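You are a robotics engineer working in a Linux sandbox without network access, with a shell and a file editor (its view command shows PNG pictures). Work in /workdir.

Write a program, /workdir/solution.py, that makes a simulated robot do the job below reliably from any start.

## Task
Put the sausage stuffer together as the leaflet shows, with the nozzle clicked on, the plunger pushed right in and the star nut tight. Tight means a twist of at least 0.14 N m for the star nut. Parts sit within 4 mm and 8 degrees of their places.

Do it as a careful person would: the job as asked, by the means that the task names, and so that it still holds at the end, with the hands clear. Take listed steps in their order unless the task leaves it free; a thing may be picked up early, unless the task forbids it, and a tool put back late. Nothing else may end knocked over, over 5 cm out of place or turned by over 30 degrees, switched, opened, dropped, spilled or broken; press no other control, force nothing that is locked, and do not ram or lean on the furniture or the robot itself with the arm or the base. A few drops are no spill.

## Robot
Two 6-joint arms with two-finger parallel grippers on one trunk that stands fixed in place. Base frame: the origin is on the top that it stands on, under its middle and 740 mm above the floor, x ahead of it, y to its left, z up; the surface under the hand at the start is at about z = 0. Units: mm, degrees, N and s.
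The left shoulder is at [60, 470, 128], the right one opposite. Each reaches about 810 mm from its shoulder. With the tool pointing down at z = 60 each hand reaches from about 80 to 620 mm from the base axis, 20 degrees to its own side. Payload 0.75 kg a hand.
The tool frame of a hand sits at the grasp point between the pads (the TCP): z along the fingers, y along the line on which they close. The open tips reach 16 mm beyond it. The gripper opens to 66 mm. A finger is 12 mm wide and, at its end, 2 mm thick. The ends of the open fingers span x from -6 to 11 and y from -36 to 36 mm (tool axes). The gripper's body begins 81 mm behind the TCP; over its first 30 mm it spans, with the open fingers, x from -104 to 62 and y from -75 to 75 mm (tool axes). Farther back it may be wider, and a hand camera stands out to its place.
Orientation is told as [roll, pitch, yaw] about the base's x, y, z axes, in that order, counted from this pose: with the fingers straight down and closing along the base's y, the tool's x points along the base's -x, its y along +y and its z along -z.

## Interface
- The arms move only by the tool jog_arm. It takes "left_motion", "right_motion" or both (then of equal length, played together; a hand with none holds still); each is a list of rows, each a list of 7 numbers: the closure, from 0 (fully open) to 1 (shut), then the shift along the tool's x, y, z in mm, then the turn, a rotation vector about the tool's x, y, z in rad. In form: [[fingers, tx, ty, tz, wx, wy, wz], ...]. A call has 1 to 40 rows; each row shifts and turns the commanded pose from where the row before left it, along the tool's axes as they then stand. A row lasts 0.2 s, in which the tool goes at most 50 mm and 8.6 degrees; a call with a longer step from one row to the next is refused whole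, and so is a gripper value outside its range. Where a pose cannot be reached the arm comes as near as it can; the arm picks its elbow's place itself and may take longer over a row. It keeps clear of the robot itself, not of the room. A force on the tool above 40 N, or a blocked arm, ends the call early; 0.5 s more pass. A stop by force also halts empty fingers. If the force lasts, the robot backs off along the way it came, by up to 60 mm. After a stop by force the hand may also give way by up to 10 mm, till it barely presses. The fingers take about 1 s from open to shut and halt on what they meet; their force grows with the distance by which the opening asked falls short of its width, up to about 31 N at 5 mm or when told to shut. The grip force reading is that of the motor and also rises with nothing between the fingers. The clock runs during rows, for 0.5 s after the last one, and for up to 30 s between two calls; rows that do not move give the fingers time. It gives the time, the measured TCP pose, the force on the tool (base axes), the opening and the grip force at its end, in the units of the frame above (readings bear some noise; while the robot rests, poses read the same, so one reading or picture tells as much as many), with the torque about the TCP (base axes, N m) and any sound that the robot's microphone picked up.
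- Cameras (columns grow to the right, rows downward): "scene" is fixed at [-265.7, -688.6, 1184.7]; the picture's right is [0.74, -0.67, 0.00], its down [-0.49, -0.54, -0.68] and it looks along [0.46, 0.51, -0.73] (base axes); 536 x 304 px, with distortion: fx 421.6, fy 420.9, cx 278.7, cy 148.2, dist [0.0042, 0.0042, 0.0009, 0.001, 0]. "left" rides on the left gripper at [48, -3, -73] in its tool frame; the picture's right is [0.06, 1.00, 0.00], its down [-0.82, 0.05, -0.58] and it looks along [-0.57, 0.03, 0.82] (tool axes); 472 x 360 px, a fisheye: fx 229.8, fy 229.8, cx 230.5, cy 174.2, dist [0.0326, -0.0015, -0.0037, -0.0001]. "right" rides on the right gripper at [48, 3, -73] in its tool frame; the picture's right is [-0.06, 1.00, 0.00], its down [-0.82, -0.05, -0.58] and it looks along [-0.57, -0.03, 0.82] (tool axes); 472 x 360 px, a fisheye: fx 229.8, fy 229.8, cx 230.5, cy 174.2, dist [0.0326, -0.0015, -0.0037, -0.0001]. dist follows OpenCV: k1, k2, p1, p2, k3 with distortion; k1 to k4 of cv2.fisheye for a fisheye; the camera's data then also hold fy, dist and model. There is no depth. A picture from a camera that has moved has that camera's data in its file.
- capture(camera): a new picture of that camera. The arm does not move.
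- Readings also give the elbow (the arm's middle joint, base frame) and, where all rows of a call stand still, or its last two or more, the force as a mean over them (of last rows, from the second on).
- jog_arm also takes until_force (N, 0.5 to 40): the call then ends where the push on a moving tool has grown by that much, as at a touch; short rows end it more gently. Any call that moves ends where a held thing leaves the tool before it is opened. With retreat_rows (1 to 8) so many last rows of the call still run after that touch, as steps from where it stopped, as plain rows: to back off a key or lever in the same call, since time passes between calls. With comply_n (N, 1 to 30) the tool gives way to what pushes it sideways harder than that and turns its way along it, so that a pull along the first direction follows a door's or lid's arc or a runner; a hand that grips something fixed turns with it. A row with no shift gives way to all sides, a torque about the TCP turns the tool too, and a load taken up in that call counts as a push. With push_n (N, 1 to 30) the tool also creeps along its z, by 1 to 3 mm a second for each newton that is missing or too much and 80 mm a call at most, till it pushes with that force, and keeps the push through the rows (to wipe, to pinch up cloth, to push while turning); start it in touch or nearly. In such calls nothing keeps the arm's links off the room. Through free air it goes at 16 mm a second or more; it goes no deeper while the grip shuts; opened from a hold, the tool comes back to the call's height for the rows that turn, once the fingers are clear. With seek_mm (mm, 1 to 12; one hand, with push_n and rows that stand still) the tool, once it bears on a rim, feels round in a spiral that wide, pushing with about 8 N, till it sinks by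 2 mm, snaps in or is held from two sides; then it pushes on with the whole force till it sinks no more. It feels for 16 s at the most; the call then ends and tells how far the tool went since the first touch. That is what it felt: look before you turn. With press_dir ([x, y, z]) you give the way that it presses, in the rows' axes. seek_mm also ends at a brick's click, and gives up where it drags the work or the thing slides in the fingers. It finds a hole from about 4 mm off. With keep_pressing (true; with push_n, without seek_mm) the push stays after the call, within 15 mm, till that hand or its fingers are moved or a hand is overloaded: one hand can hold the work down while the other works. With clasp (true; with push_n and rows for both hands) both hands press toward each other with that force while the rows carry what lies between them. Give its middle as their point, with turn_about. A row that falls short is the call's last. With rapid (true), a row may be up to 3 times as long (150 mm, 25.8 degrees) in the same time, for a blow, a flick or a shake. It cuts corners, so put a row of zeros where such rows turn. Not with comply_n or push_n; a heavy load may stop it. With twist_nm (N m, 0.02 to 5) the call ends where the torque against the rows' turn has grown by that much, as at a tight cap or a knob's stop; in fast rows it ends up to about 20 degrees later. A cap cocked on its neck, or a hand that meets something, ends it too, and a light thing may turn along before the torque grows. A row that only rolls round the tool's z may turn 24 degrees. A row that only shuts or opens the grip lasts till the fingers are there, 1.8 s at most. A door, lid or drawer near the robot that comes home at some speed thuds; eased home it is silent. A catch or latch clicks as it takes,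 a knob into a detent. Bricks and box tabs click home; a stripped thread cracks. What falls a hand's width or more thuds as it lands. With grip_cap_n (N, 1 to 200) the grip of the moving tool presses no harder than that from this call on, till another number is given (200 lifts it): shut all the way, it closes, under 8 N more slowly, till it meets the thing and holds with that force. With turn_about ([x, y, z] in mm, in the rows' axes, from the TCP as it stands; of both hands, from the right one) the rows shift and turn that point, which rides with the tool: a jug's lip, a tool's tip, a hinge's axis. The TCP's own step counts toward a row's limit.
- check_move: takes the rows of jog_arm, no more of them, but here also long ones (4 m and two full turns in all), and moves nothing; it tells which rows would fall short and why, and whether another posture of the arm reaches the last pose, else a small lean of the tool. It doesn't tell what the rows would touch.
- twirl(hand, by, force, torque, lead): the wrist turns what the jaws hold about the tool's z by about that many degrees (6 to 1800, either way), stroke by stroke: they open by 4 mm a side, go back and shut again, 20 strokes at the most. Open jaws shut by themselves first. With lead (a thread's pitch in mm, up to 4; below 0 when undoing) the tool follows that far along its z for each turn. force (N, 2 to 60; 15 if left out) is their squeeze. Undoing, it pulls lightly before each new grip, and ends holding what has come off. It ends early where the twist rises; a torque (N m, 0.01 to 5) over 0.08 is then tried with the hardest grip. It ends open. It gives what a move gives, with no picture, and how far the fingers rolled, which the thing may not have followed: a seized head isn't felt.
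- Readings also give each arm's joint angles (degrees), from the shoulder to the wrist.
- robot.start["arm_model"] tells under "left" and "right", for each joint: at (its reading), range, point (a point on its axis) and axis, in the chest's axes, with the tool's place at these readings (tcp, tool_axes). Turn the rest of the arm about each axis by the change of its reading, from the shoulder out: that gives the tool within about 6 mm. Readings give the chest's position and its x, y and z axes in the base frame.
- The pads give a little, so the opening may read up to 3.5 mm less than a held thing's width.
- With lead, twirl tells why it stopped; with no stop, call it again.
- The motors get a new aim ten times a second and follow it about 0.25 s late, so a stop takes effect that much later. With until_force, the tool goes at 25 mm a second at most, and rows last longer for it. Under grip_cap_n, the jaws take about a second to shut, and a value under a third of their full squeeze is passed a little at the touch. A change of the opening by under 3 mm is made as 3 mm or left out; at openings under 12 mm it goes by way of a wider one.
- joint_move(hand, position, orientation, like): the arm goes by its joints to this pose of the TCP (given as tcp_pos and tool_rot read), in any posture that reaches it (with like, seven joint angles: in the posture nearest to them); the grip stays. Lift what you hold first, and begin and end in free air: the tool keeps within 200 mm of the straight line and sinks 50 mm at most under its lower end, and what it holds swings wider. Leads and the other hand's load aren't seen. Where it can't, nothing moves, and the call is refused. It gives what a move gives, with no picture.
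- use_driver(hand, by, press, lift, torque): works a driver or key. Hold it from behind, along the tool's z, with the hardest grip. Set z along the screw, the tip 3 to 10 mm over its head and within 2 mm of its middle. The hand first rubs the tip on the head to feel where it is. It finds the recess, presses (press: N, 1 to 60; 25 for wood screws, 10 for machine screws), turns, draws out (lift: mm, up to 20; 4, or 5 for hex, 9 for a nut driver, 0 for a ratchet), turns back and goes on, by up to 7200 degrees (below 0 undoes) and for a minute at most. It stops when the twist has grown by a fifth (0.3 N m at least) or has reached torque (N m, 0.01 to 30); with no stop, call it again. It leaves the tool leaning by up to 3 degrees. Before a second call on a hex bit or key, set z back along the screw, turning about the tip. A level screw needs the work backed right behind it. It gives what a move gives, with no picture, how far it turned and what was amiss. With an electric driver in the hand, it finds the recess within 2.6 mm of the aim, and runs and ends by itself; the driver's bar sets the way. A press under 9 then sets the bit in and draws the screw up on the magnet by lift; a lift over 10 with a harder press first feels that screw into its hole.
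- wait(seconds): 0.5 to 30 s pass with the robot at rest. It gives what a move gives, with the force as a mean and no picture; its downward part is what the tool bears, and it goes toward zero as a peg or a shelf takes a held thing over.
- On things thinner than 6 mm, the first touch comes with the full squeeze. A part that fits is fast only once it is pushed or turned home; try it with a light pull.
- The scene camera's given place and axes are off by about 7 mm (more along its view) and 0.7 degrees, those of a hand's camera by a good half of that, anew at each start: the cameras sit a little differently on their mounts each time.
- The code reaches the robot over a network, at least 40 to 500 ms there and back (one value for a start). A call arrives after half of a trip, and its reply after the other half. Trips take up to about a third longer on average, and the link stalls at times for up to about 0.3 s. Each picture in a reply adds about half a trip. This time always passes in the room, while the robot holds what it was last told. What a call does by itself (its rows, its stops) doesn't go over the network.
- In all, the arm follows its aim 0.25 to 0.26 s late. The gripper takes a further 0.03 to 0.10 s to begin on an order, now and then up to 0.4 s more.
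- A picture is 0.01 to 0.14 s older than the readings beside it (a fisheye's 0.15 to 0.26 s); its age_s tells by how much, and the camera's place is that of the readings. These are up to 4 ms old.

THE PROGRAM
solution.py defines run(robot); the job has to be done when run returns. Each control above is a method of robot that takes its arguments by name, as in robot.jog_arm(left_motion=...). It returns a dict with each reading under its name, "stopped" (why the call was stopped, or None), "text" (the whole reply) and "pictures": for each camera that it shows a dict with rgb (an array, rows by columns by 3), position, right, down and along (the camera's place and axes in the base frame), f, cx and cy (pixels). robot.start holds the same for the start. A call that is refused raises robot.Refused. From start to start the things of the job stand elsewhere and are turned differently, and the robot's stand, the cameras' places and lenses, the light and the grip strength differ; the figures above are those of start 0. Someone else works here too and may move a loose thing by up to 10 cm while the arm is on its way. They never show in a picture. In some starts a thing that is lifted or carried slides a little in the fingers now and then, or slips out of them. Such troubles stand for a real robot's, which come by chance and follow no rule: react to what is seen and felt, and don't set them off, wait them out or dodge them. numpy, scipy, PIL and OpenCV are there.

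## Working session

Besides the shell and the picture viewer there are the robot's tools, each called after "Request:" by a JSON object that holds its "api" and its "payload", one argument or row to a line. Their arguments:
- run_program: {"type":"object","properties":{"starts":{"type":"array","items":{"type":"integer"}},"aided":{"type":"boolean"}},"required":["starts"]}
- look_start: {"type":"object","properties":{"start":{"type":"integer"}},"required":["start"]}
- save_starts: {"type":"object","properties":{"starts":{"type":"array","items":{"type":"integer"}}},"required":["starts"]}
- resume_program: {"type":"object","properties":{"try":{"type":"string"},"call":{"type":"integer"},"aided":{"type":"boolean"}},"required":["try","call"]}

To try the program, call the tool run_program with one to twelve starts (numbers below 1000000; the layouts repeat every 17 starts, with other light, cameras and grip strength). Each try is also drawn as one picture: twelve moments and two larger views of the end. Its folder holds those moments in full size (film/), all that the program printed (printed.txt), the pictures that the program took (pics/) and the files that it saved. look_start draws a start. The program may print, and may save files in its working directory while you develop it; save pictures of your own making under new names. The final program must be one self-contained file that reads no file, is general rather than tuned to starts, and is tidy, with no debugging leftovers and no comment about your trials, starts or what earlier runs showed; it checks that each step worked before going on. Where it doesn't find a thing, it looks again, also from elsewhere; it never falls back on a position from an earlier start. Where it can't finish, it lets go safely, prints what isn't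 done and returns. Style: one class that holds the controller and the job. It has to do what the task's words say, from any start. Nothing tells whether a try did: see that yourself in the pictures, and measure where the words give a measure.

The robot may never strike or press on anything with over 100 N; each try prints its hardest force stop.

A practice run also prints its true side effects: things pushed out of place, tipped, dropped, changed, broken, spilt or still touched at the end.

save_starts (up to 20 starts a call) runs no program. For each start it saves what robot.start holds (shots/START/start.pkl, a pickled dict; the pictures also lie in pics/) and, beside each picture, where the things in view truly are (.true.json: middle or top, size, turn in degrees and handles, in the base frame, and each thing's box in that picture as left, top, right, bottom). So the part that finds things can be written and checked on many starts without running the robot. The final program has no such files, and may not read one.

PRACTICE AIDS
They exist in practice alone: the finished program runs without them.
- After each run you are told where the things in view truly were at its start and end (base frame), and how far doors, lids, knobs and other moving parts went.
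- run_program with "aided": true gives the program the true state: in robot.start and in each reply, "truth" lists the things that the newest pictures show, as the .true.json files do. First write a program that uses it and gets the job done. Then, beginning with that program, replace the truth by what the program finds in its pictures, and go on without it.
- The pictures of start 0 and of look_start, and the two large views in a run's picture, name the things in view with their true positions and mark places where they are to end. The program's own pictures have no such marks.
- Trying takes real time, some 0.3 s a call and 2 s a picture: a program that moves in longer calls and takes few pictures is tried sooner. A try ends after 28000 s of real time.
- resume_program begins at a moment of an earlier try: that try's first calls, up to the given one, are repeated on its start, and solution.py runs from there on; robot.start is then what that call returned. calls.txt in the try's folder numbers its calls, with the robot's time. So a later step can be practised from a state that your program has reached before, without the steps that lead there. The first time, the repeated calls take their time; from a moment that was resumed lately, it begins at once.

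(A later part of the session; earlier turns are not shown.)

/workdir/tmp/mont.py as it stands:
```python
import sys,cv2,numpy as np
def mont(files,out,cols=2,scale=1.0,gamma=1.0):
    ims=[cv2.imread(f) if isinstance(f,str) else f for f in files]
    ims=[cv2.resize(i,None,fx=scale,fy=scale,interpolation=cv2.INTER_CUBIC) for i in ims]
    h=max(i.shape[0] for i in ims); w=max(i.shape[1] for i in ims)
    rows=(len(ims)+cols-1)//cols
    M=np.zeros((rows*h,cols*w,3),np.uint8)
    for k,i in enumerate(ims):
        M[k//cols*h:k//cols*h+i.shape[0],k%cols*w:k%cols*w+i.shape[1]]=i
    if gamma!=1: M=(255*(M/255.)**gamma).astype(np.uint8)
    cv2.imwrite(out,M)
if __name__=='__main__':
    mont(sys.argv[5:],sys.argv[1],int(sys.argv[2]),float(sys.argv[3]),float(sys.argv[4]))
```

View /workdir/tmp/a.png

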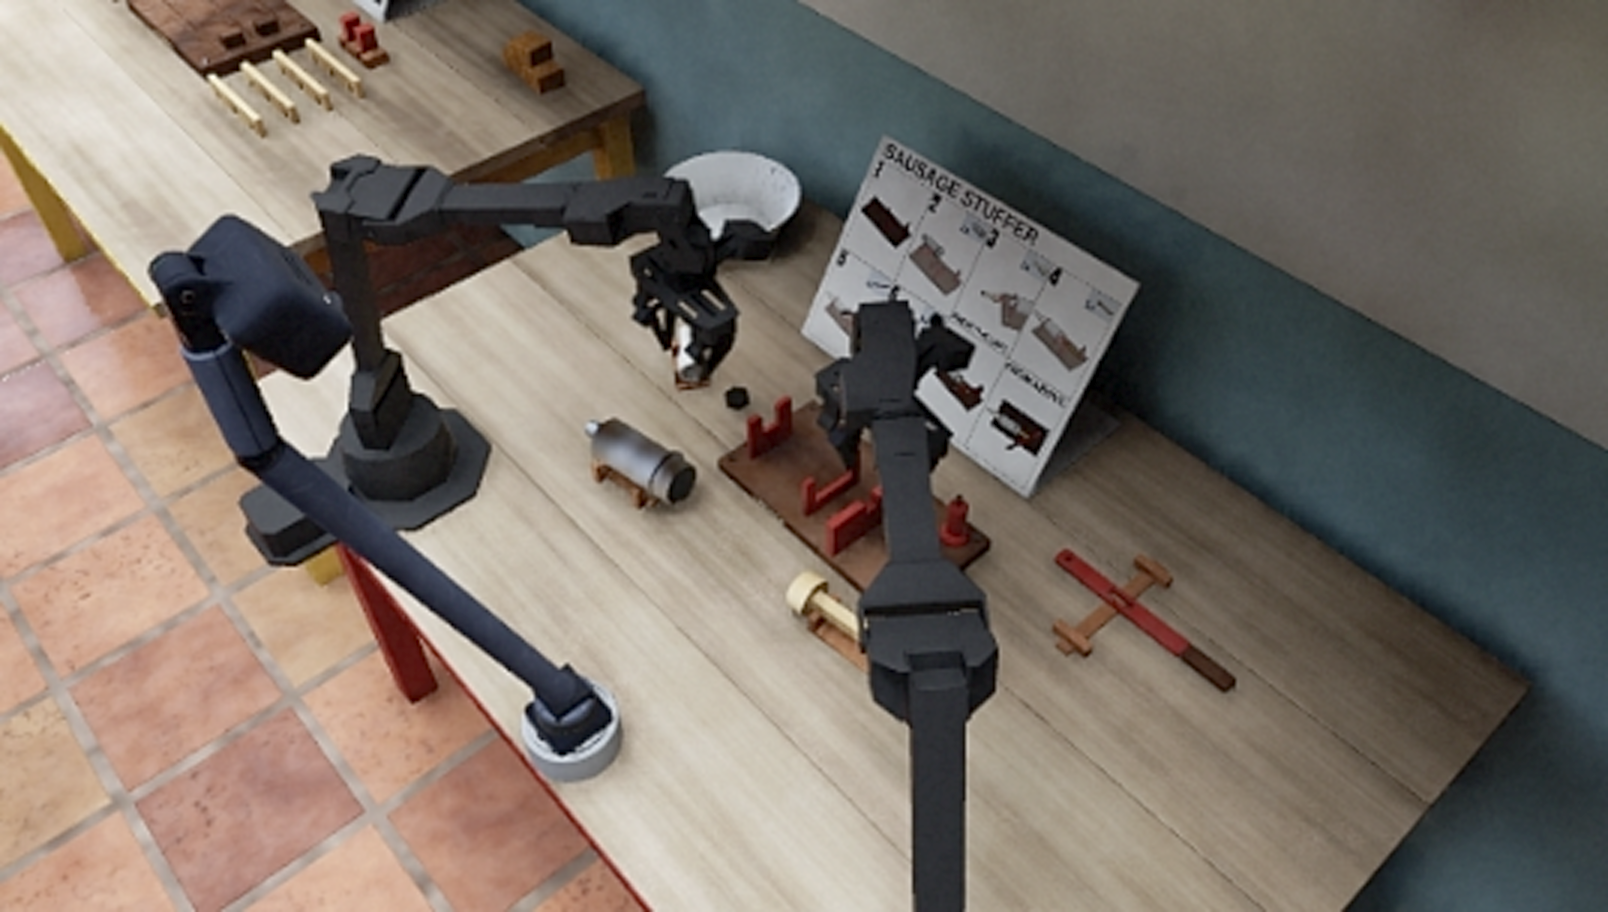

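View /workdir/tmp/b.png

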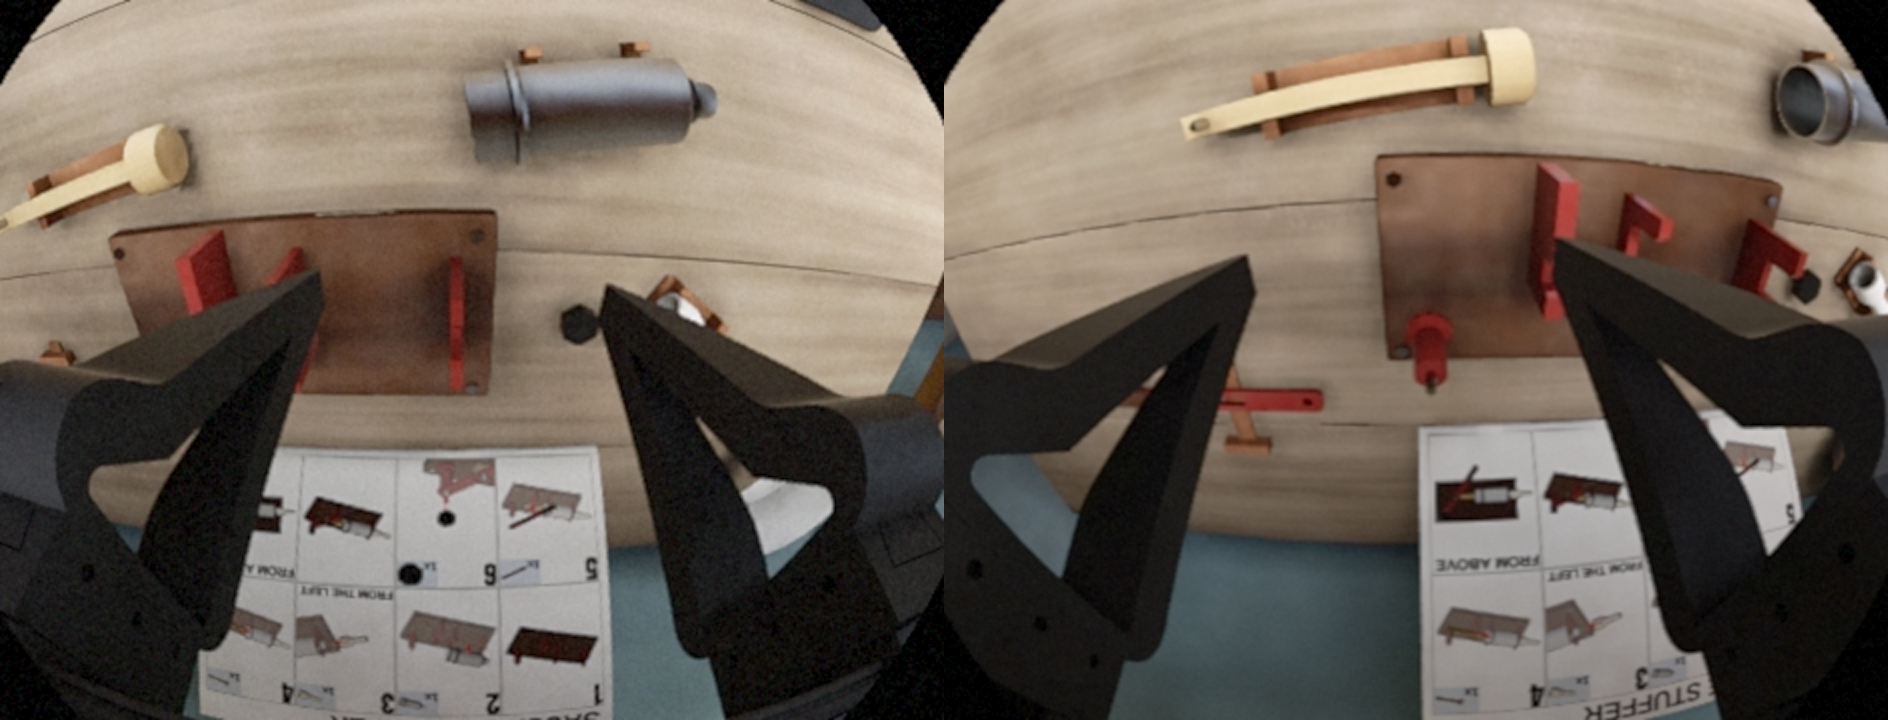

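View /workdir/tmp/c.png

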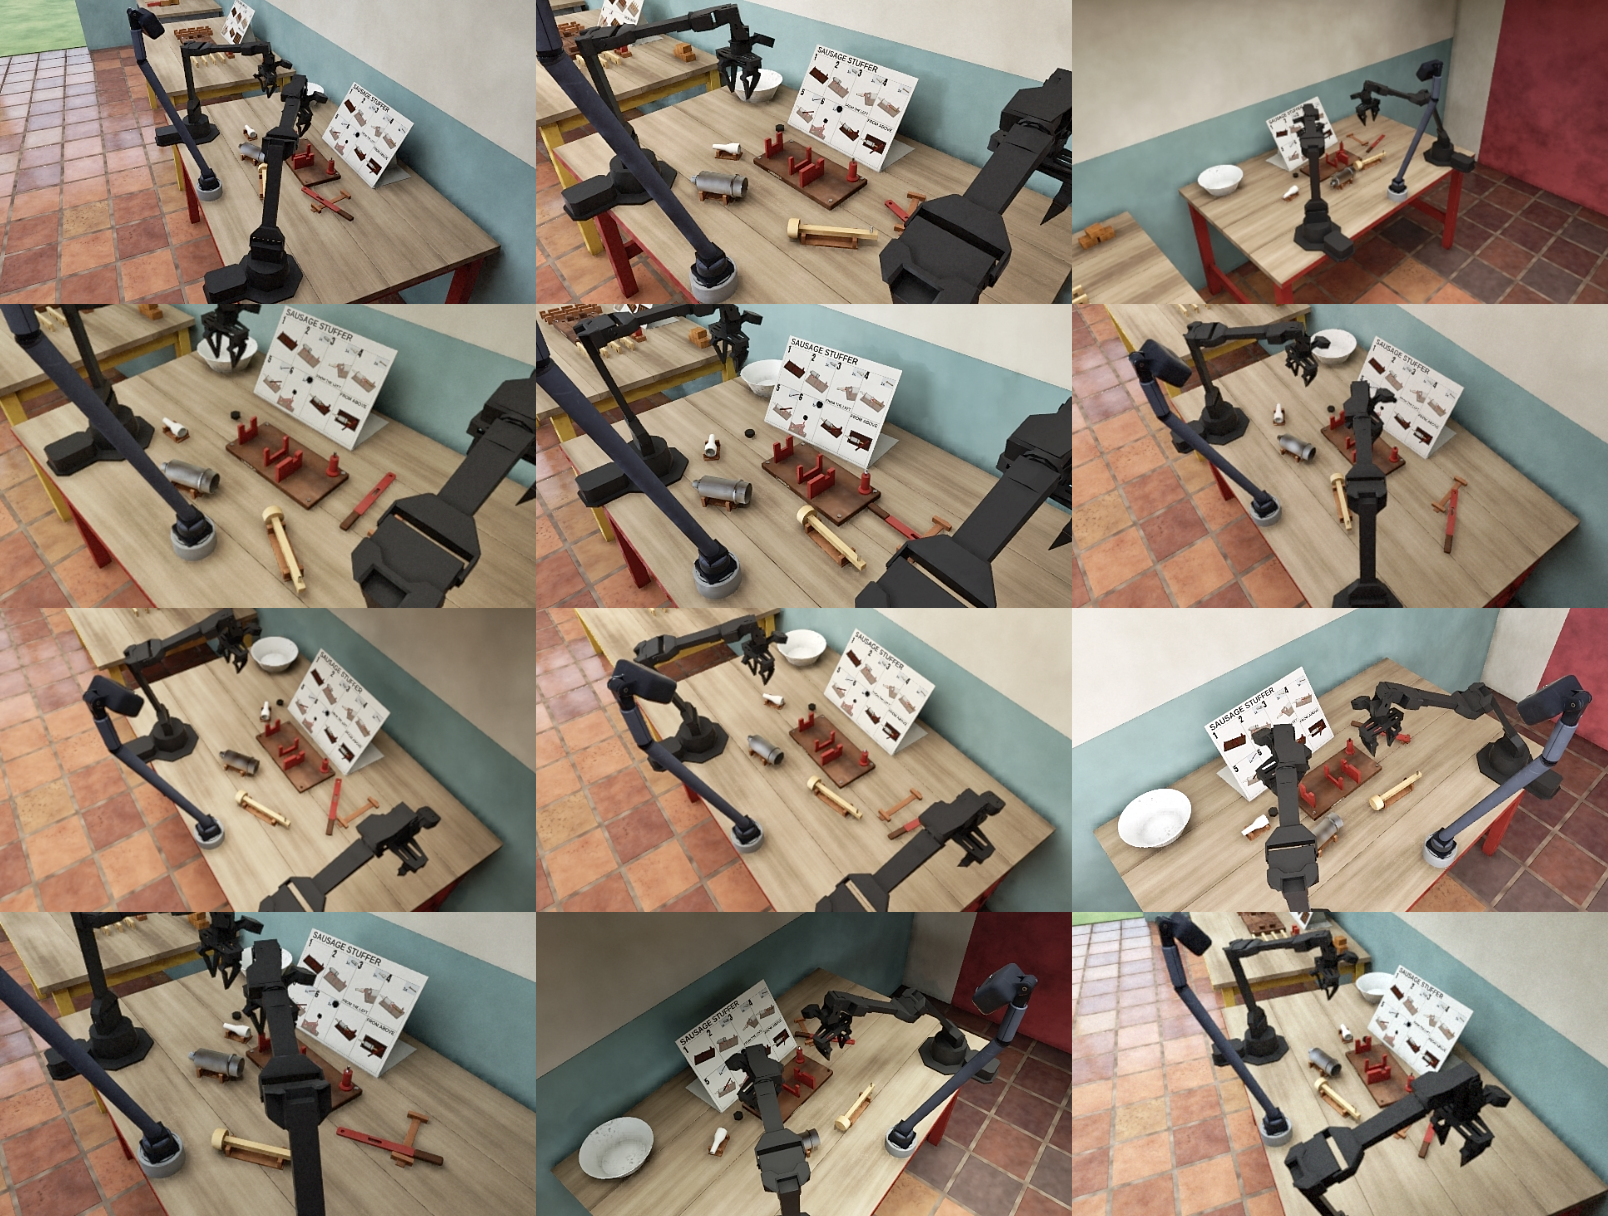

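```bash
cd /workdir; python3 -c "
import json,pickle,glob
T={}
for s in range(17):
    for f in glob.glob(f'shots/{s}/pics/*.true.json'):
        for t in json.load(open(f))['things']:
            T.setdefault(t['name'],{})[s]=t
for n in T:
    print(n)
    for s,t in sorted(T[n].items()): print('  ',s,t['centre'],t['size'],t['yaw'],t['tilt'],t['foot_top_z'],{k:v for k,v in t.items() if k not in ('name','centre','size','yaw','tilt','foot_top_z','box')})
for s in range(17):
    d=pickle.load(open(f'shots/{s}/start.pkl','rb'))
    print(s,d['left_tcp_pos'],d['left_tool_rot'],d['right_tcp_pos'],d['right_tool_rot'],d['chest position'],d['pictures']['scene']['position'],d['pictures']['scene']['f'],d['pictures']['left']['f'],d['pictures']['left']['rgb'].shape,d['pictures']['scene']['rgb'].shape)
"
```

```text
stuffer barrel
   0 [273.0, 259.0, 42.0] [66.0, 66.0, 156.0] 10.0 90 [5.0, 79.0] {}
   1 [238.0, 155.0, 42.0] [66.0, 66.0, 156.0] 30.0 90 [5.0, 79.0] {}
   2 [192.0, 253.0, 42.0] [66.0, 66.0, 156.0] 30.0 90 [5.0, 79.0] {}
   3 [271.0, 120.0, 42.0] [66.0, 66.0, 156.0] 2.0 90 [5.0, 79.0] {}
   4 [100.0, 159.0, 42.0] [66.0, 66.0, 156.0] 22.0 90 [5.0, 79.0] {}
   5 [147.0, 215.0, 42.0] [66.0, 66.0, 156.0] 33.0 90 [5.0, 79.0] {}
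   6 [224.0, 174.0, 42.0] [66.0, 66.0, 156.0] 21.0 90 [5.0, 79.0] {}
   7 [227.0, 212.0, 42.0] [66.0, 66.0, 156.0] 33.0 90 [5.0, 79.0] {}
   8 [226.0, 270.0, 42.0] [66.0, 66.0, 156.0] 13.0 90 [5.0, 79.0] {}
   9 [285.0, 239.0, 42.0] [66.0, 66.0, 156.0] 5.0 90 [5.0, 79.0] {}
   10 [250.0, 193.0, 42.0] [66.0, 66.0, 156.0] 34.0 90 [5.0, 79.0] {}
   11 [257.0, 228.0, 42.0] [66.0, 66.0, 156.0] -30.0 90 [5.0, 79.0] {}
   12 [249.0, 262.0, 42.0] [66.0, 66.0, 156.0] 19.0 90 [5.0, 79.0] {}
   13 [168.0, 149.0, 42.0] [66.0, 66.0, 156.0] 14.0 90 [5.0, 79.0] {}
   14 [262.0, 217.0, 42.0] [66.0, 66.0, 156.0] 8.0 90 [5.0, 79.0] {}
   15 [192.0, 80.0, 42.0] [66.0, 66.0, 156.0] -22.0 90 [5.0, 79.0] {}
   16 [198.0, 202.0, 42.0] [66.0, 66.0, 156.0] 23.0 90 [5.0, 79.0] {}
plunger
   0 [308.0, -132.0, 33.0] [216.0, 48.0, 50.0] -83.0 0 [8.0, 58.0] {}
   1 [207.0, -64.0, 33.0] [216.0, 48.0, 50.0] -109.0 0 [8.0, 58.0] {}
   2 [279.0, -96.0, 33.0] [216.0, 48.0, 50.0] -53.0 0 [8.0, 58.0] {}
   3 [296.0, -127.0, 33.0] [216.0, 48.0, 50.0] -96.0 0 [8.0, 58.0] {}
   4 [123.0, -172.0, 33.0] [216.0, 48.0, 50.0] -117.0 0 [8.0, 58.0] {}
   5 [250.0, -101.0, 33.0] [216.0, 48.0, 50.0] -94.0 0 [8.0, 58.0] {}
   6 [223.0, -130.0, 33.0] [216.0, 48.0, 50.0] -115.0 0 [8.0, 58.0] {}
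   7 [199.0, -20.0, 33.0] [216.0, 48.0, 50.0] -66.0 0 [8.0, 58.0] {}
   8 [308.0, -53.0, 33.0] [216.0, 48.0, 50.0] -78.0 0 [8.0, 58.0] {}
   9 [244.0, -76.0, 33.0] [216.0, 48.0, 50.0] -96.0 0 [8.0, 58.0] {}
   10 [184.0, -123.0, 33.0] [216.0, 48.0, 50.0] -52.0 0 [8.0, 58.0] {}
   11 [191.0, -33.0, 33.0] [216.0, 48.0, 50.0] -88.0 0 [8.0, 58.0] {}
   12 [230.0, 51.0, 33.0] [216.0, 48.0, 50.0] -72.0 0 [8.0, 58.0] {}
   13 [204.0, -159.0, 33.0] [216.0, 48.0, 50.0] -117.0 0 [8.0, 58.0] {}
   14 [290.0, -119.0, 33.0] [216.0, 48.0, 50.0] -95.0 0 [8.0, 58.0] {}
   15 [120.0, -192.0, 33.0] [216.0, 48.0, 50.0] -66.0 0 [8.0, 58.0] {}
   16 [241.0, -41.0, 33.0] [216.0, 48.0, 50.0] -67.0 0 [8.0, 58.0] {}
stuffer lever
   0 [570.0, -306.0, 8.0] [249.0, 24.0, 14.0] -90.0 0 [0.0, 16.0] {}
   1 [388.0, -239.0, 8.0] [249.0, 24.0, 14.0] -69.0 0 [0.0, 16.0] {}
   2 [455.0, -230.0, 8.0] [249.0, 24.0, 14.0] -106.0 0 [0.0, 16.0] {}
   3 [434.0, -319.0, 6.0] [249.0, 24.0, 14.0] 108.0 1 [-4.0, 15.0] {}
   4 [394.0, -205.0, 6.0] [249.0, 24.0, 14.0] -175.0 1 [-4.0, 15.0] {}
   5 [415.0, -196.0, 8.0] [249.0, 24.0, 14.0] 88.0 0 [0.0, 16.0] {}
   6 [480.0, -390.0, 8.0] [249.0, 24.0, 14.0] -141.0 0 [0.0, 15.0] {}
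   7 [431.0, -126.0, 6.0] [249.0, 24.0, 14.0] -136.0 1 [-4.0, 15.0] {}
   8 [487.0, -272.0, 6.0] [249.0, 24.0, 14.0] 174.0 1 [-4.0, 15.0] {}
   9 [491.0, -247.0, 18.0] [249.0, 24.0, 14.0] 20.0 23 [0.0, 36.0] {}
   10 [443.0, -280.0, 7.0] [249.0, 24.0, 14.0] -60.0 2 [-4.0, 18.0] {}
   11 [496.0, -252.0, 9.0] [249.0, 24.0, 14.0] 28.0 3 [-4.0, 22.0] {}
   12 [469.0, -169.0, 6.0] [249.0, 24.0, 14.0] -135.0 1 [-4.0, 15.0] {}
   13 [454.0, -303.0, 8.0] [249.0, 24.0, 14.0] -104.0 0 [0.0, 16.0] {}
   14 [554.0, -242.0, 8.0] [249.0, 24.0, 14.0] -91.0 0 [1.0, 15.0] {}
   15 [467.0, -201.0, 6.0] [249.0, 24.0, 14.0] 87.0 1 [-4.0, 15.0] {}
   16 [462.0, -177.0, 15.0] [249.0, 24.0, 14.0] 37.0 5 [0.0, 30.0] {}
sausage nozzle
   0 [446.0, 379.0, 30.0] [34.0, 34.0, 85.0] -141.0 90 [13.0, 47.0] {}
   1 [289.0, 354.0, 30.0] [34.0, 34.0, 85.0] -108.0 90 [13.0, 47.0] {}
   2 [327.0, 401.0, 30.0] [34.0, 34.0, 85.0] -75.0 90 [13.0, 47.0] {}
   3 [367.0, 385.0, 30.0] [34.0, 34.0, 85.0] -99.0 90 [13.0, 47.0] {}
   4 [195.0, 370.0, 30.0] [34.0, 34.0, 85.0] -108.0 90 [13.0, 47.0] {}
   5 [243.0, 424.0, 30.0] [34.0, 34.0, 85.0] -145.0 90 [13.0, 47.0] {}
   6 [268.0, 372.0, 30.0] [34.0, 34.0, 85.0] -141.0 90 [13.0, 47.0] {}
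   7 [463.0, 399.0, 30.0] [34.0, 34.0, 85.0] -146.0 90 [13.0, 47.0] {}
   8 [402.0, 488.0, 30.0] [34.0, 34.0, 85.0] -80.0 90 [13.0, 47.0] {}
   9 [459.0, 365.0, 30.0] [34.0, 34.0, 85.0] -113.0 90 [13.0, 47.0] {}
   10 [386.0, 302.0, 30.0] [34.0, 34.0, 85.0] -82.0 90 [13.0, 47.0] {}
   11 [468.0, 366.0, 30.0] [34.0, 34.0, 85.0] -85.0 90 [13.0, 47.0] {}
   12 [404.0, 423.0, 30.0] [34.0, 34.0, 85.0] -115.0 90 [13.0, 47.0] {}
   13 [329.0, 360.0, 30.0] [34.0, 34.0, 85.0] -129.0 90 [13.0, 47.0] {}
   14 [446.0, 347.0, 30.0] [34.0, 34.0, 85.0] -89.0 90 [13.0, 47.0] {}
   15 [136.0, 237.0, 30.0] [34.0, 34.0, 85.0] -80.0 90 [13.0, 47.0] {}
   16 [298.0, 368.0, 30.0] [34.0, 34.0, 85.0] -146.0 90 [13.0, 47.0] {}
star nut
   0 [448.0, 276.0, 11.0] [32.0, 32.0, 22.0] 154.0 0 [0.0, 22.0] {}
   1 [447.0, 273.0, 11.0] [32.0, 32.0, 22.0] 78.0 0 [0.0, 22.0] {}
   2 [550.0, 393.0, 11.0] [32.0, 32.0, 22.0] -100.0 0 [0.0, 22.0] {}
   3 [489.0, 254.0, 11.0] [32.0, 32.0, 22.0] -128.0 0 [0.0, 22.0] {}
   4 [376.0, 300.0, 11.0] [32.0, 32.0, 22.0] 18.0 0 [0.0, 22.0] {}
   5 [377.0, 412.0, 11.0] [32.0, 32.0, 22.0] -124.0 0 [0.0, 22.0] {}
   6 [458.0, 276.0, 11.0] [32.0, 32.0, 22.0] 172.0 0 [0.0, 22.0] {}
   7 [547.0, 420.0, 11.0] [32.0, 32.0, 22.0] -43.0 0 [0.0, 22.0] {}
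   8 [512.0, 366.0, 11.0] [32.0, 32.0, 22.0] 94.0 0 [0.0, 22.0] {}
   9 [473.0, 284.0, 11.0] [32.0, 32.0, 22.0] -106.0 0 [0.0, 22.0] {}
   10 [438.0, 386.0, 11.0] [32.0, 32.0, 22.0] -140.0 0 [0.0, 22.0] {}
   11 [496.0, 244.0, 11.0] [32.0, 32.0, 22.0] -123.0 0 [0.0, 22.0] {}
   12 [472.0, 357.0, 11.0] [32.0, 32.0, 22.0] 23.0 0 [0.0, 22.0] {}
   13 [366.0, 203.0, 11.0] [32.0, 32.0, 22.0] 171.0 0 [0.0, 22.0] {}
   14 [552.0, 217.0, 11.0] [32.0, 32.0, 22.0] -127.0 0 [0.0, 22.0] {}
   15 [440.0, 162.0, 11.0] [32.0, 32.0, 22.0] 42.0 0 [0.0, 22.0] {}
   16 [445.0, 368.0, 11.0] [32.0, 32.0, 22.0] 71.0 0 [0.0, 22.0] {}
plunger rest
   0 [307.0, -124.0, 14.0] [140.0, 44.0, 29.0] -83.0 0 [0.0, 29.0] {}
   1 [210.0, -57.0, 14.0] [140.0, 44.0, 29.0] -109.0 0 [0.0, 29.0] {}
   3 [297.0, -119.0, 14.0] [140.0, 44.0, 29.0] -96.0 0 [0.0, 29.0] {}
   6 [226.0, -123.0, 14.0] [140.0, 44.0, 29.0] -115.0 0 [0.0, 29.0] {}
   9 [244.0, -68.0, 14.0] [140.0, 44.0, 29.0] -96.0 0 [0.0, 29.0] {}
   10 [179.0, -117.0, 14.0] [140.0, 44.0, 29.0] -52.0 0 [0.0, 29.0] {}
   11 [191.0, -25.0, 14.0] [140.0, 44.0, 29.0] -88.0 0 [0.0, 29.0] {}
   12 [228.0, 58.0, 14.0] [140.0, 44.0, 29.0] -72.0 0 [0.0, 29.0] {}
   13 [208.0, -152.0, 14.0] [140.0, 44.0, 29.0] -117.0 0 [0.0, 29.0] {}
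   14 [291.0, -112.0, 14.0] [140.0, 44.0, 29.0] -95.0 0 [0.0, 29.0] {}
   15 [116.0, -185.0, 14.0] [140.0, 44.0, 29.0] -66.0 0 [0.0, 29.0] {}
   16 [238.0, -34.0, 14.0] [140.0, 44.0, 29.0] -67.0 0 [0.0, 29.0] {}
barrel rest
   0 [269.0, 260.0, 15.0] [100.0, 70.0, 31.0] -80.0 0 [0.0, 31.0] {}
   1 [234.0, 155.0, 15.0] [100.0, 70.0, 31.0] -60.0 0 [0.0, 31.0] {}
   2 [188.0, 253.0, 15.0] [100.0, 70.0, 31.0] -60.0 0 [0.0, 31.0] {}
   3 [267.0, 121.0, 15.0] [100.0, 70.0, 31.0] -88.0 0 [0.0, 31.0] {}
   4 [96.0, 159.0, 15.0] [100.0, 70.0, 31.0] -68.0 0 [0.0, 31.0] {}
   5 [143.0, 215.0, 15.0] [100.0, 70.0, 31.0] -57.0 0 [0.0, 31.0] {}
   6 [220.0, 174.0, 15.0] [100.0, 70.0, 31.0] -69.0 0 [0.0, 31.0] {}
   7 [223.0, 212.0, 15.0] [100.0, 70.0, 31.0] -57.0 0 [0.0, 31.0] {}
   8 [222.0, 272.0, 15.0] [100.0, 70.0, 31.0] -77.0 0 [0.0, 31.0] {}
   9 [281.0, 241.0, 15.0] [100.0, 70.0, 31.0] -85.0 0 [0.0, 31.0] {}
   10 [246.0, 193.0, 15.0] [100.0, 70.0, 31.0] -56.0 0 [0.0, 31.0] {}
   11 [255.0, 231.0, 15.0] [100.0, 70.0, 31.0] -120.0 0 [0.0, 31.0] {}
   12 [245.0, 263.0, 15.0] [100.0, 70.0, 31.0] -71.0 0 [0.0, 31.0] {}
   13 [164.0, 150.0, 15.0] [100.0, 70.0, 31.0] -76.0 0 [0.0, 31.0] {}
   14 [259.0, 218.0, 15.0] [100.0, 70.0, 31.0] -82.0 0 [0.0, 31.0] {}
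   15 [189.0, 83.0, 15.0] [100.0, 70.0, 31.0] -112.0 0 [0.0, 31.0] {}
   16 [194.0, 203.0, 15.0] [100.0, 70.0, 31.0] -67.0 0 [0.0, 31.0] {}
nozzle rest
   0 [444.0, 374.0, 13.0] [80.0, 48.0, 27.0] -121.0 0 [0.0, 27.0] {}
   1 [289.0, 348.0, 13.0] [80.0, 48.0, 27.0] -88.0 0 [0.0, 27.0] {}
   2 [330.0, 397.0, 13.0] [80.0, 48.0, 27.0] -55.0 0 [0.0, 27.0] {}
   3 [368.0, 380.0, 13.0] [80.0, 48.0, 27.0] -79.0 0 [0.0, 27.0] {}
   4 [195.0, 364.0, 13.0] [80.0, 48.0, 27.0] -88.0 0 [0.0, 27.0] {}
   5 [239.0, 419.0, 13.0] [80.0, 48.0, 27.0] -125.0 0 [0.0, 27.0] {}
   6 [265.0, 367.0, 13.0] [80.0, 48.0, 27.0] -121.0 0 [0.0, 27.0] {}
   7 [460.0, 395.0, 13.0] [80.0, 48.0, 27.0] -126.0 0 [0.0, 27.0] {}
   8 [405.0, 483.0, 13.0] [80.0, 48.0, 27.0] -61.0 0 [0.0, 27.0] {}
   9 [459.0, 360.0, 13.0] [80.0, 48.0, 27.0] -93.0 0 [0.0, 27.0] {}
   10 [389.0, 298.0, 13.0] [80.0, 48.0, 27.0] -62.0 0 [0.0, 27.0] {}
   11 [470.0, 361.0, 13.0] [80.0, 48.0, 27.0] -65.0 0 [0.0, 27.0] {}
   12 [403.0, 418.0, 13.0] [80.0, 48.0, 27.0] -95.0 0 [0.0, 27.0] {}
   13 [327.0, 355.0, 13.0] [80.0, 48.0, 27.0] -109.0 0 [0.0, 27.0] {}
   14 [448.0, 342.0, 13.0] [80.0, 48.0, 27.0] -69.0 0 [0.0, 27.0] {}
   15 [138.0, 232.0, 13.0] [80.0, 48.0, 27.0] -60.0 0 [0.0, 27.0] {}
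   16 [295.0, 363.0, 13.0] [80.0, 48.0, 27.0] -126.0 0 [0.0, 27.0] {}
lever rest
   0 [561.0, -272.0, 8.0] [180.0, 50.0, 16.0] 180.0 0 [0.0, 16.0] {}
   1 [411.0, -235.0, 8.0] [180.0, 50.0, 16.0] -169.0 0 [0.0, 16.0] {}
   3 [546.0, -272.0, 8.0] [180.0, 50.0, 16.0] 175.0 0 [0.0, 16.0] {}
   4 [380.0, -290.0, 8.0] [180.0, 50.0, 16.0] 180.0 0 [0.0, 16.0] {}
   5 [430.0, -240.0, 8.0] [180.0, 50.0, 16.0] -180.0 0 [0.0, 16.0] {}
   6 [551.0, -314.0, 8.0] [180.0, 50.0, 16.0] -167.0 0 [0.0, 16.0] {}
   9 [467.0, -280.0, 8.0] [180.0, 50.0, 16.0] -169.0 0 [0.0, 16.0] {}
   10 [505.0, -295.0, 8.0] [180.0, 50.0, 16.0] -154.0 0 [0.0, 16.0] {}
   11 [587.0, -239.0, 8.0] [180.0, 50.0, 16.0] 147.0 0 [0.0, 16.0] {}
   13 [418.0, -291.0, 8.0] [180.0, 50.0, 16.0] 172.0 0 [0.0, 16.0] {}
   14 [506.0, -268.0, 8.0] [180.0, 50.0, 16.0] -179.0 0 [0.0, 16.0] {}
   15 [380.0, -390.0, 8.0] [180.0, 50.0, 16.0] 180.0 0 [0.0, 16.0] {}
   16 [472.0, -216.0, 8.0] [180.0, 50.0, 16.0] 171.0 0 [0.0, 16.0] {}
leaflet
   0 [703.0, 117.0, 133.0] [420.0, 193.0, 265.0] -89.0 0 [0.0, 265.0] {}
   1 [693.0, -14.0, 133.0] [420.0, 193.0, 265.0] -89.0 0 [0.0, 265.0] {}
   2 [691.0, 198.0, 133.0] [420.0, 193.0, 265.0] -92.0 0 [0.0, 265.0] {}
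   3 [681.0, 48.0, 133.0] [420.0, 193.0, 265.0] -81.0 0 [0.0, 265.0] {}
   4 [608.0, 157.0, 133.0] [420.0, 193.0, 265.0] -90.0 0 [0.0, 265.0] {}
   5 [589.0, 257.0, 133.0] [420.0, 193.0, 265.0] -82.0 0 [0.0, 265.0] {}
   6 [662.0, 73.0, 133.0] [420.0, 193.0, 265.0] -83.0 0 [0.0, 265.0] {}
   9 [682.0, 111.0, 133.0] [420.0, 193.0, 265.0] -86.0 0 [0.0, 265.0] {}
   10 [673.0, 120.0, 133.0] [420.0, 193.0, 265.0] -85.0 0 [0.0, 265.0] {}
   11 [655.0, 57.0, 133.0] [420.0, 193.0, 265.0] -90.0 0 [0.0, 265.0] {}
   12 [644.0, 251.0, 133.0] [420.0, 193.0, 265.0] -81.0 0 [0.0, 265.0] {}
   13 [617.0, 65.0, 133.0] [420.0, 193.0, 265.0] -96.0 0 [0.0, 265.0] {}
   14 [702.0, 117.0, 133.0] [420.0, 193.0, 265.0] -92.0 0 [0.0, 265.0] {}
   15 [601.0, 15.0, 133.0] [420.0, 193.0, 265.0] -90.0 0 [0.0, 265.0] {}
meat basin
   5 [630.0, 630.0, 36.0] [220.0, 220.0, 72.0] -90.0 0 [0.0, 72.0] {}
0 [307.4, 174.3, 251.0] [0.8, 0.6, -0.1] [340.4, -94.4, 250.0] [-0.8, 0.6, 0.2] [-0.0, 0.2, 128.1] [-265.7 -688.6 1184.7] 421.6 229.8 (360, 472, 3) (304, 536, 3)
1 [354.2, 279.5, 251.8] [0.6, 0.6, -0.2] [344.1, -77.8, 249.6] [-0.8, 0.6, 0.3] [0.0, -0.2, 127.9] [ -241.1 -1297.2  1037.1] 421.6 229.8 (360, 472, 3) (304, 536, 3)
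2 [315.8, 274.1, 278.8] [0.4, 0.7, -0.1] [300.9, -470.0, 325.6] [-0.1, 0.5, 0.2] [0.1, 0.0, 127.9] [-294.5 -581.2  753. ] 421.6 229.8 (360, 472, 3) (304, 536, 3)
3 [336.7, 247.0, 251.4] [0.4, 0.7, -0.1] [277.5, -80.5, 290.4] [-0.8, 0.4, 0.2] [-0.0, 0.0, 128.0] [-1050.8  1360.2  1246.4] 421.6 229.8 (360, 472, 3) (304, 536, 3)
4 [327.9, 259.2, 251.8] [0.5, 0.6, -0.1] [301.0, -470.7, 325.0] [-0.1, 0.7, 0.0] [-0.2, -0.1, 128.0] [-275.9 -560.8  815.1] 421.6 229.8 (360, 472, 3) (304, 536, 3)
5 [364.0, 449.2, 251.8] [0.1, 0.8, 0.0] [300.8, -470.7, 324.8] [-0.1, 0.7, 0.0] [0.1, -0.0, 127.9] [-236.9 -579.3  795.4] 421.6 229.8 (360, 472, 3) (304, 536, 3)
6 [329.2, 257.5, 252.2] [0.5, 0.6, -0.2] [339.5, -94.2, 249.8] [-0.7, 0.7, 0.3] [-0.1, 0.1, 127.9] [-230.6 -781.6 1221.3] 421.6 229.8 (360, 472, 3) (304, 536, 3)
7 [330.9, 394.8, 327.7] [0.3, 0.7, 0.0] [300.8, -469.7, 324.9] [0.1, 0.6, -0.2] [0.0, 0.1, 128.0] [-176.6 -699.2 1288.2] 421.6 229.8 (360, 472, 3) (304, 536, 3)
8 [300.2, 372.5, 273.5] [0.3, 0.7, 0.0] [300.4, -470.2, 324.9] [-0.1, 0.7, 0.1] [0.0, -0.2, 128.1] [-215.2 -663.3 1204.5] 421.6 229.8 (360, 472, 3) (304, 536, 3)
9 [334.1, 295.0, 291.4] [0.4, 0.6, -0.1] [288.3, -19.6, 252.5] [-0.4, 0.2, 0.2] [-0.0, 0.0, 127.9] [-291.4  647.1 1182.4] 421.6 229.8 (360, 472, 3) (304, 536, 3)
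10 [297.1, 191.7, 288.2] [0.7, 0.5, -0.2] [287.1, -33.0, 250.0] [-0.8, 0.4, 0.2] [0.0, 0.2, 127.9] [-132.4 -635.9  799.5] 421.6 229.8 (360, 472, 3) (304, 536, 3)
11 [321.7, 266.0, 251.9] [0.4, 0.7, -0.2] [288.8, -17.6, 249.6] [-0.8, 0.5, 0.2] [0.0, -0.1, 127.9] [-239.7  753.9 1191.6] 421.6 229.8 (360, 472, 3) (304, 536, 3)
12 [285.1, 306.5, 303.2] [0.5, 0.6, 0.0] [300.8, -469.6, 324.9] [0.1, 0.7, -0.1] [-0.2, 0.2, 128.1] [-121.5 -925.4 1027.7] 421.6 229.8 (360, 472, 3) (304, 536, 3)
13 [298.6, 189.2, 251.8] [0.6, 0.5, -0.2] [274.1, -89.3, 293.8] [-0.6, 0.4, 0.2] [-0.0, -0.1, 128.2] [-827.3 -865.6 1262.2] 421.6 229.8 (360, 472, 3) (304, 536, 3)
14 [346.9, 232.4, 251.5] [0.6, 0.7, -0.2] [347.1, -64.2, 250.3] [-0.8, 0.5, 0.3] [0.0, -0.0, 128.0] [183.9 798.7 699.7] 381.1 229.8 (360, 472, 3) (304, 536, 3)
15 [268.9, 105.5, 298.8] [0.8, 0.4, -0.3] [334.8, -111.9, 250.8] [-0.6, 0.5, 0.3] [-0.2, -0.0, 127.8] [-265.  -729.2 1150.7] 421.6 229.8 (360, 472, 3) (304, 536, 3)
16 [320.8, 385.7, 285.2] [0.4, 0.6, 0.0] [287.8, -23.4, 249.9] [-0.8, 0.4, 0.2] [0.1, 0.1, 127.9] [ -496.9 -1177.5   999.2] 421.6 229.8 (360, 472, 3) (304, 536, 3)
```

Request:
{"api": "look_start", "payload": {
  "start": 4
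}}

```text
time_s: 0.0
left_tcp_pos: [327.9, 259.2, 251.8]
left_tool_rot: [0.5, 0.6, -0.1]
left_force: [0.0, 0.0, -1.0]
left_torque: [0.01, -0.01, -0.02]
left_grip_width: 66.0
left_finger_force: 0.0
left_joint angles: [38.2, -2.8, 0.0, 88.8, 0.0, 94.9, 38.0]
left_elbow: [95.0, 441.8, 430.9]
right_tcp_pos: [301.0, -470.7, 325.0]
right_tool_rot: [-0.1, 0.7, 0.0]
right_force: [0.0, -0.4, 0.8]
right_torque: [-0.02, 0.04, -0.01]
right_grip_width: 66.0
right_finger_force: 0.1
right_joint angles: [-0.1, -19.1, 0.0, 90.9, -0.1, 108.9, -0.2]
right_elbow: [18.2, -469.9, 431.0]
chest position: [-0.2, -0.1, 128.0]
chest axes: [[1.0, 0.0, 0.0], [0.0, 1.0, 0.0], [0.0, 0.0, 1.0]]
pictures: runs/002_start4/pics/000_scene.png, runs/002_start4/pics/000_right.png, runs/002_start4/pics/000_left.png
```

```bash
cd /workdir; python3 tmp/mont.py tmp/a.png 1 3 0.85 runs/002_start4/pics/000_scene.png;  python3 tmp/mont.py tmp/b.png 1 3 0.85 shots/4/pics/000_scene.png; python3 tmp/mont.py tmp/c.png 1 3 0.85 shots/14/pics/000_scene.png
```

```text
(no output)
```

View /workdir/tmp/a.png

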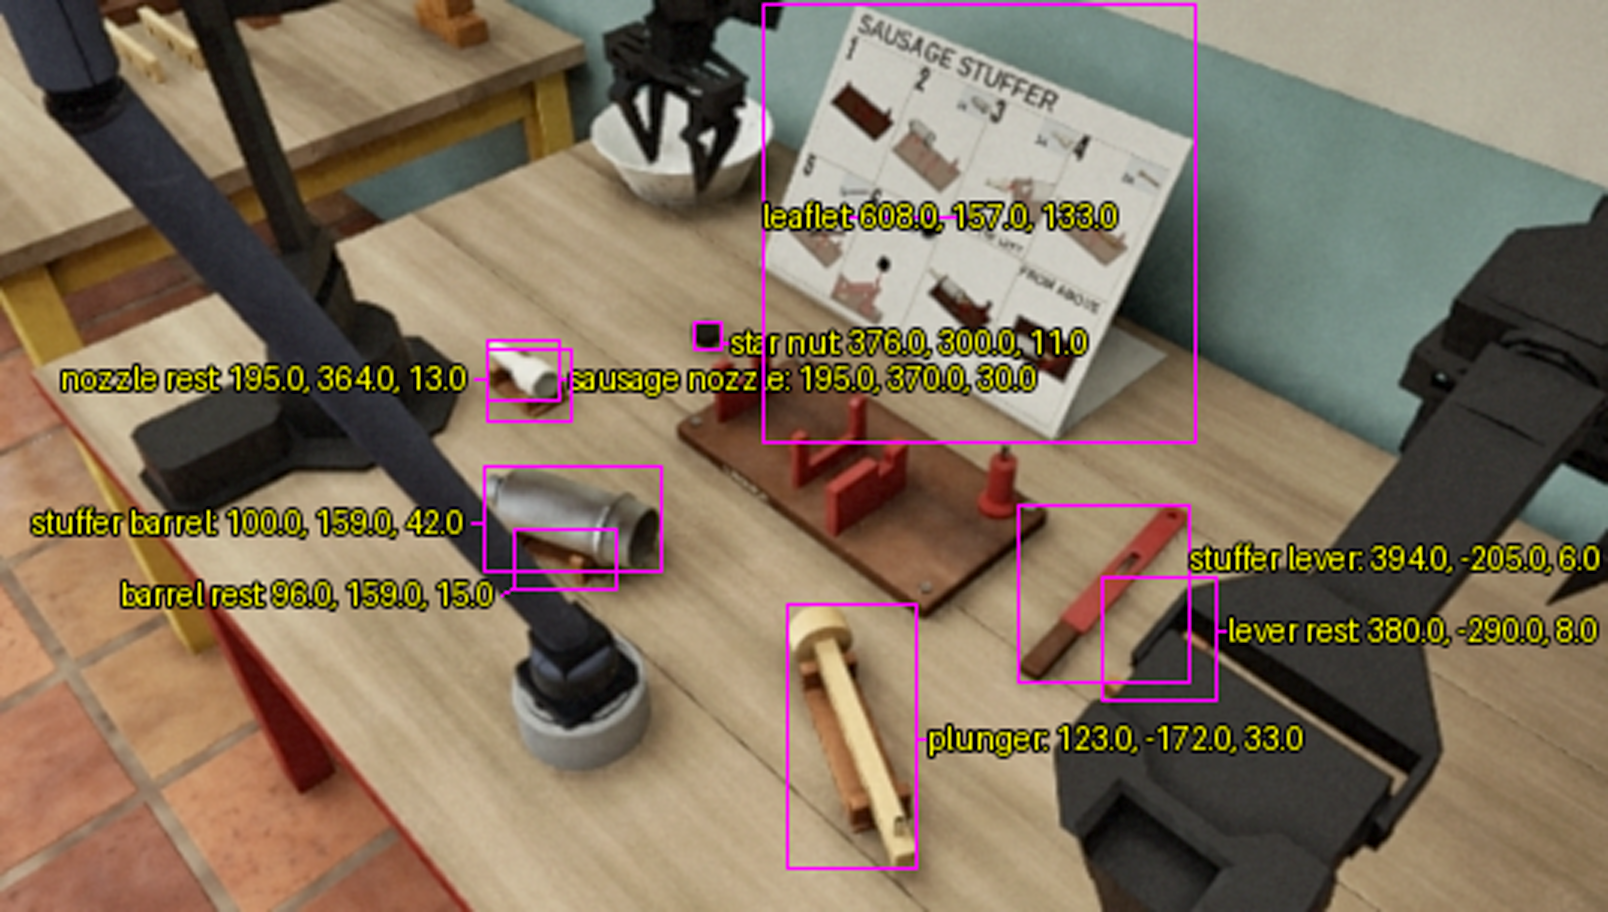

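View /workdir/tmp/c.png

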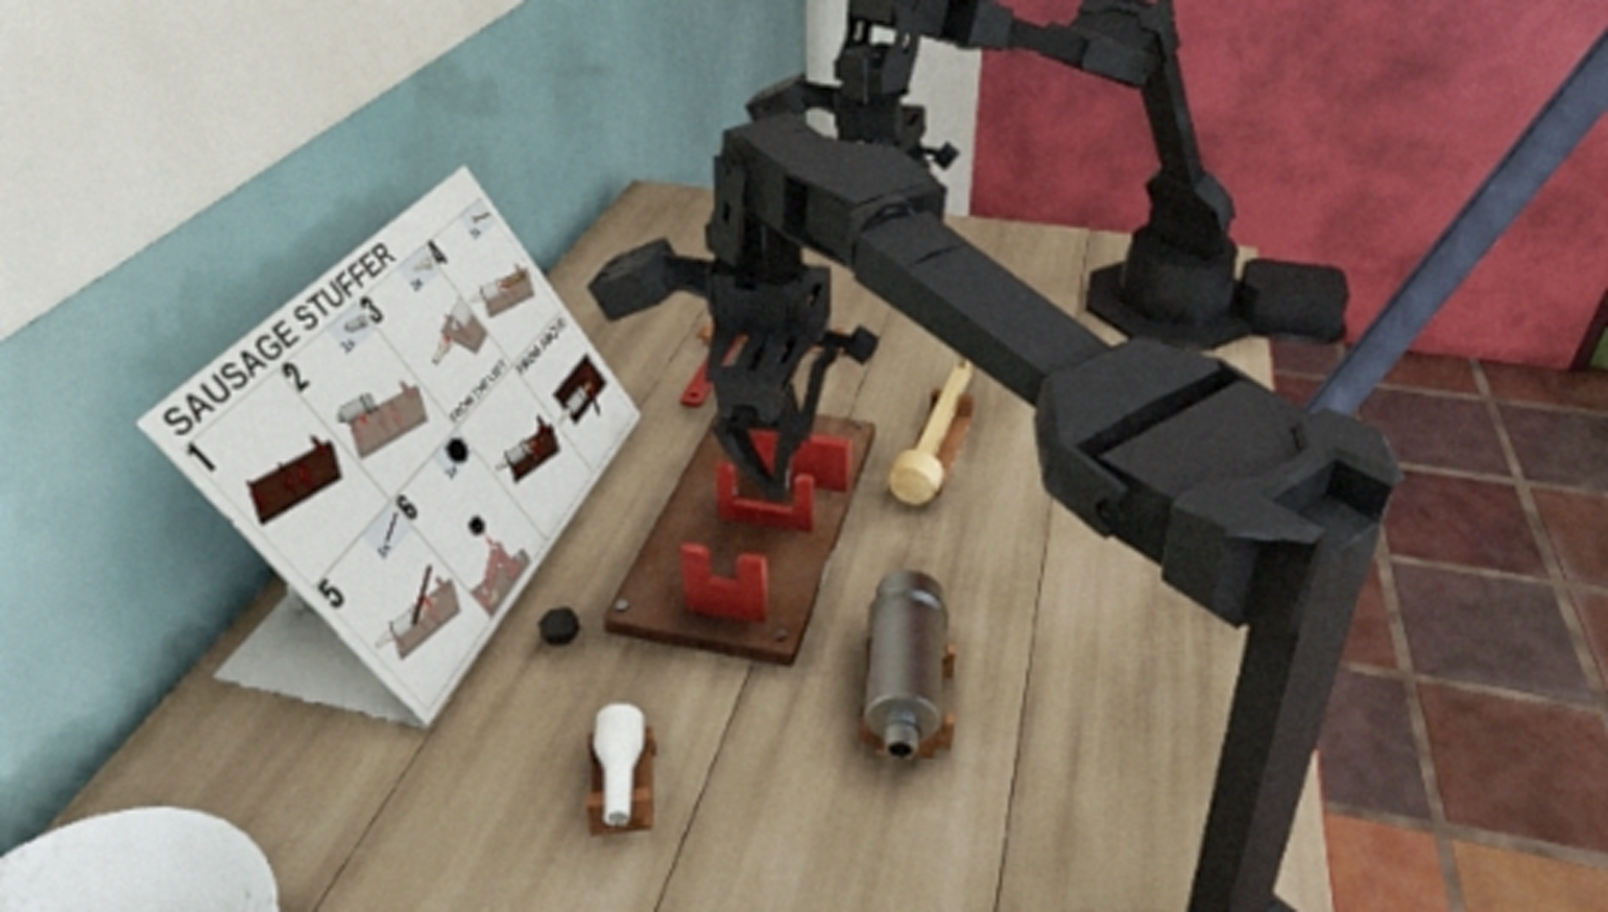

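```bash
cd /workdir; cat > tmp/lib0.py <<'E'
import numpy as np, pickle, time
from scipy.spatial.transform import Rotation as Rot
R0=np.diag([-1.,1,-1])
def rpy(r,p,y): return Rot.from_euler('xyz',[r,p,y],degrees=True).as_matrix()@R0
def to_rpy(R): return Rot.from_matrix(R@R0).as_euler('xyz',degrees=True)
class B:
    def __init__(s,robot):
        s.r=robot; s.last=robot.start; s.grip={'left':0.,'right':0.}; s.n=0; s.log=[]
    def pose(s,h): return np.array(s.last[h+'_tcp_pos'],float), rpy(*s.last[h+'_tool_rot'])
    def rows(s,p0,R0_,p1,R1,g,step=30,ang=7,n=None):
        rv=Rot.from_matrix(R0_.T@R1).as_rotvec()
        n=n or int(max(1,np.ceil(np.linalg.norm(p1-p0)/step),np.ceil(np.degrees(np.linalg.norm(rv))/ang)))
        out=[];R=R0_
        for i in range(n):
            out.append([g,*(R.T@(p1-p0)/n),*(rv/n)]); R=R@Rot.from_rotvec(rv/n).as_matrix()
        return [[float(x) for x in r] for r in out]
    def jog(s,h,rows,**k):
        s.last=s.r.jog_arm(**{h+'_motion':rows},**k); return s.last
    def go(s,h,p,R,**k):
        p0,Ra=s.pose(h)
        rows=s.rows(p0,Ra,np.array(p,float),R,s.grip[h])
        for i in range(0,len(rows),40): s.jog(h,rows[i:i+40],**k)
        p1,R1=s.pose(h)
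        print(h,'go',np.round(p,1),np.round(to_rpy(R),1),'err',np.round(p1-p,1),np.round(np.degrees(Rot.from_matrix(R1@R.T).as_rotvec()),1),s.last['stopped'],'F',s.last[h+'_force'],'J',s.last[h+'_joint angles'],'t',s.last['time_s'])
    def snap(s,cam,tag=''):
        r=s.r.capture(camera=cam)
        d=dict(r['pictures'][cam]); d['cam']=cam; d['tag']=tag; d['read']={k:v for k,v in s.last.items() if k not in('pictures',)}
        d['truth']=r.get('truth')
        s.log.append(d); return d
    def save(s):
        pickle.dump(s.log,open('log.pkl','wb'))
def look_pose(campos,target,roll=0,hand='left'):
    """tool pose with the camera at campos looking at target, tool y level"""
    a=np.array(target,float)-campos; a/=np.linalg.norm(a)
    yaw=np.degrees(np.arctan2(a[1],a[0])); el=np.degrees(np.arctan2(np.hypot(a[0],a[1]),-a[2]))
    R=rpy(0,35-el,yaw)
    return np.array(campos)-R@np.array([48,0,-73.]),R
E
cat tmp/lib0.py > solution.py; cat >> solution.py <<'E'
def run(robot):
    b=B(robot)
    print([a for a in dir(robot) if not a.startswith('_')])
    print(robot.start.keys())
    t=time.time()
    r=b.jog('left',[[0,0,0,0,0,0,0]])
    print(r['text'],r.keys(),type(r['pictures']),list(r['pictures'].keys()),time.time()-t)
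    for i in range(3):
        r=b.jog('left',[[0,0,0,0,0,0,0]]); print(r['left_tcp_pos'],r['left_tool_rot'],r['time_s'],time.time()-t)
    r=robot.capture(camera='left'); print(r.keys(),r['text'],time.time()-t)
    b.go('right',[300,-400,300],rpy(0,0,0))
    for y in (260,165,70,-20):
        for z,x in ((0,0),(105,65)):
            tgt=np.array([645+x,y,65+z]); c=tgt+np.array([-0.85,0,0.53])*135
            p,R=look_pose(c,tgt)
            b.go('left',p,R); b.snap('left','leaf')
    b.save()
E
```

```text
(no output)
```

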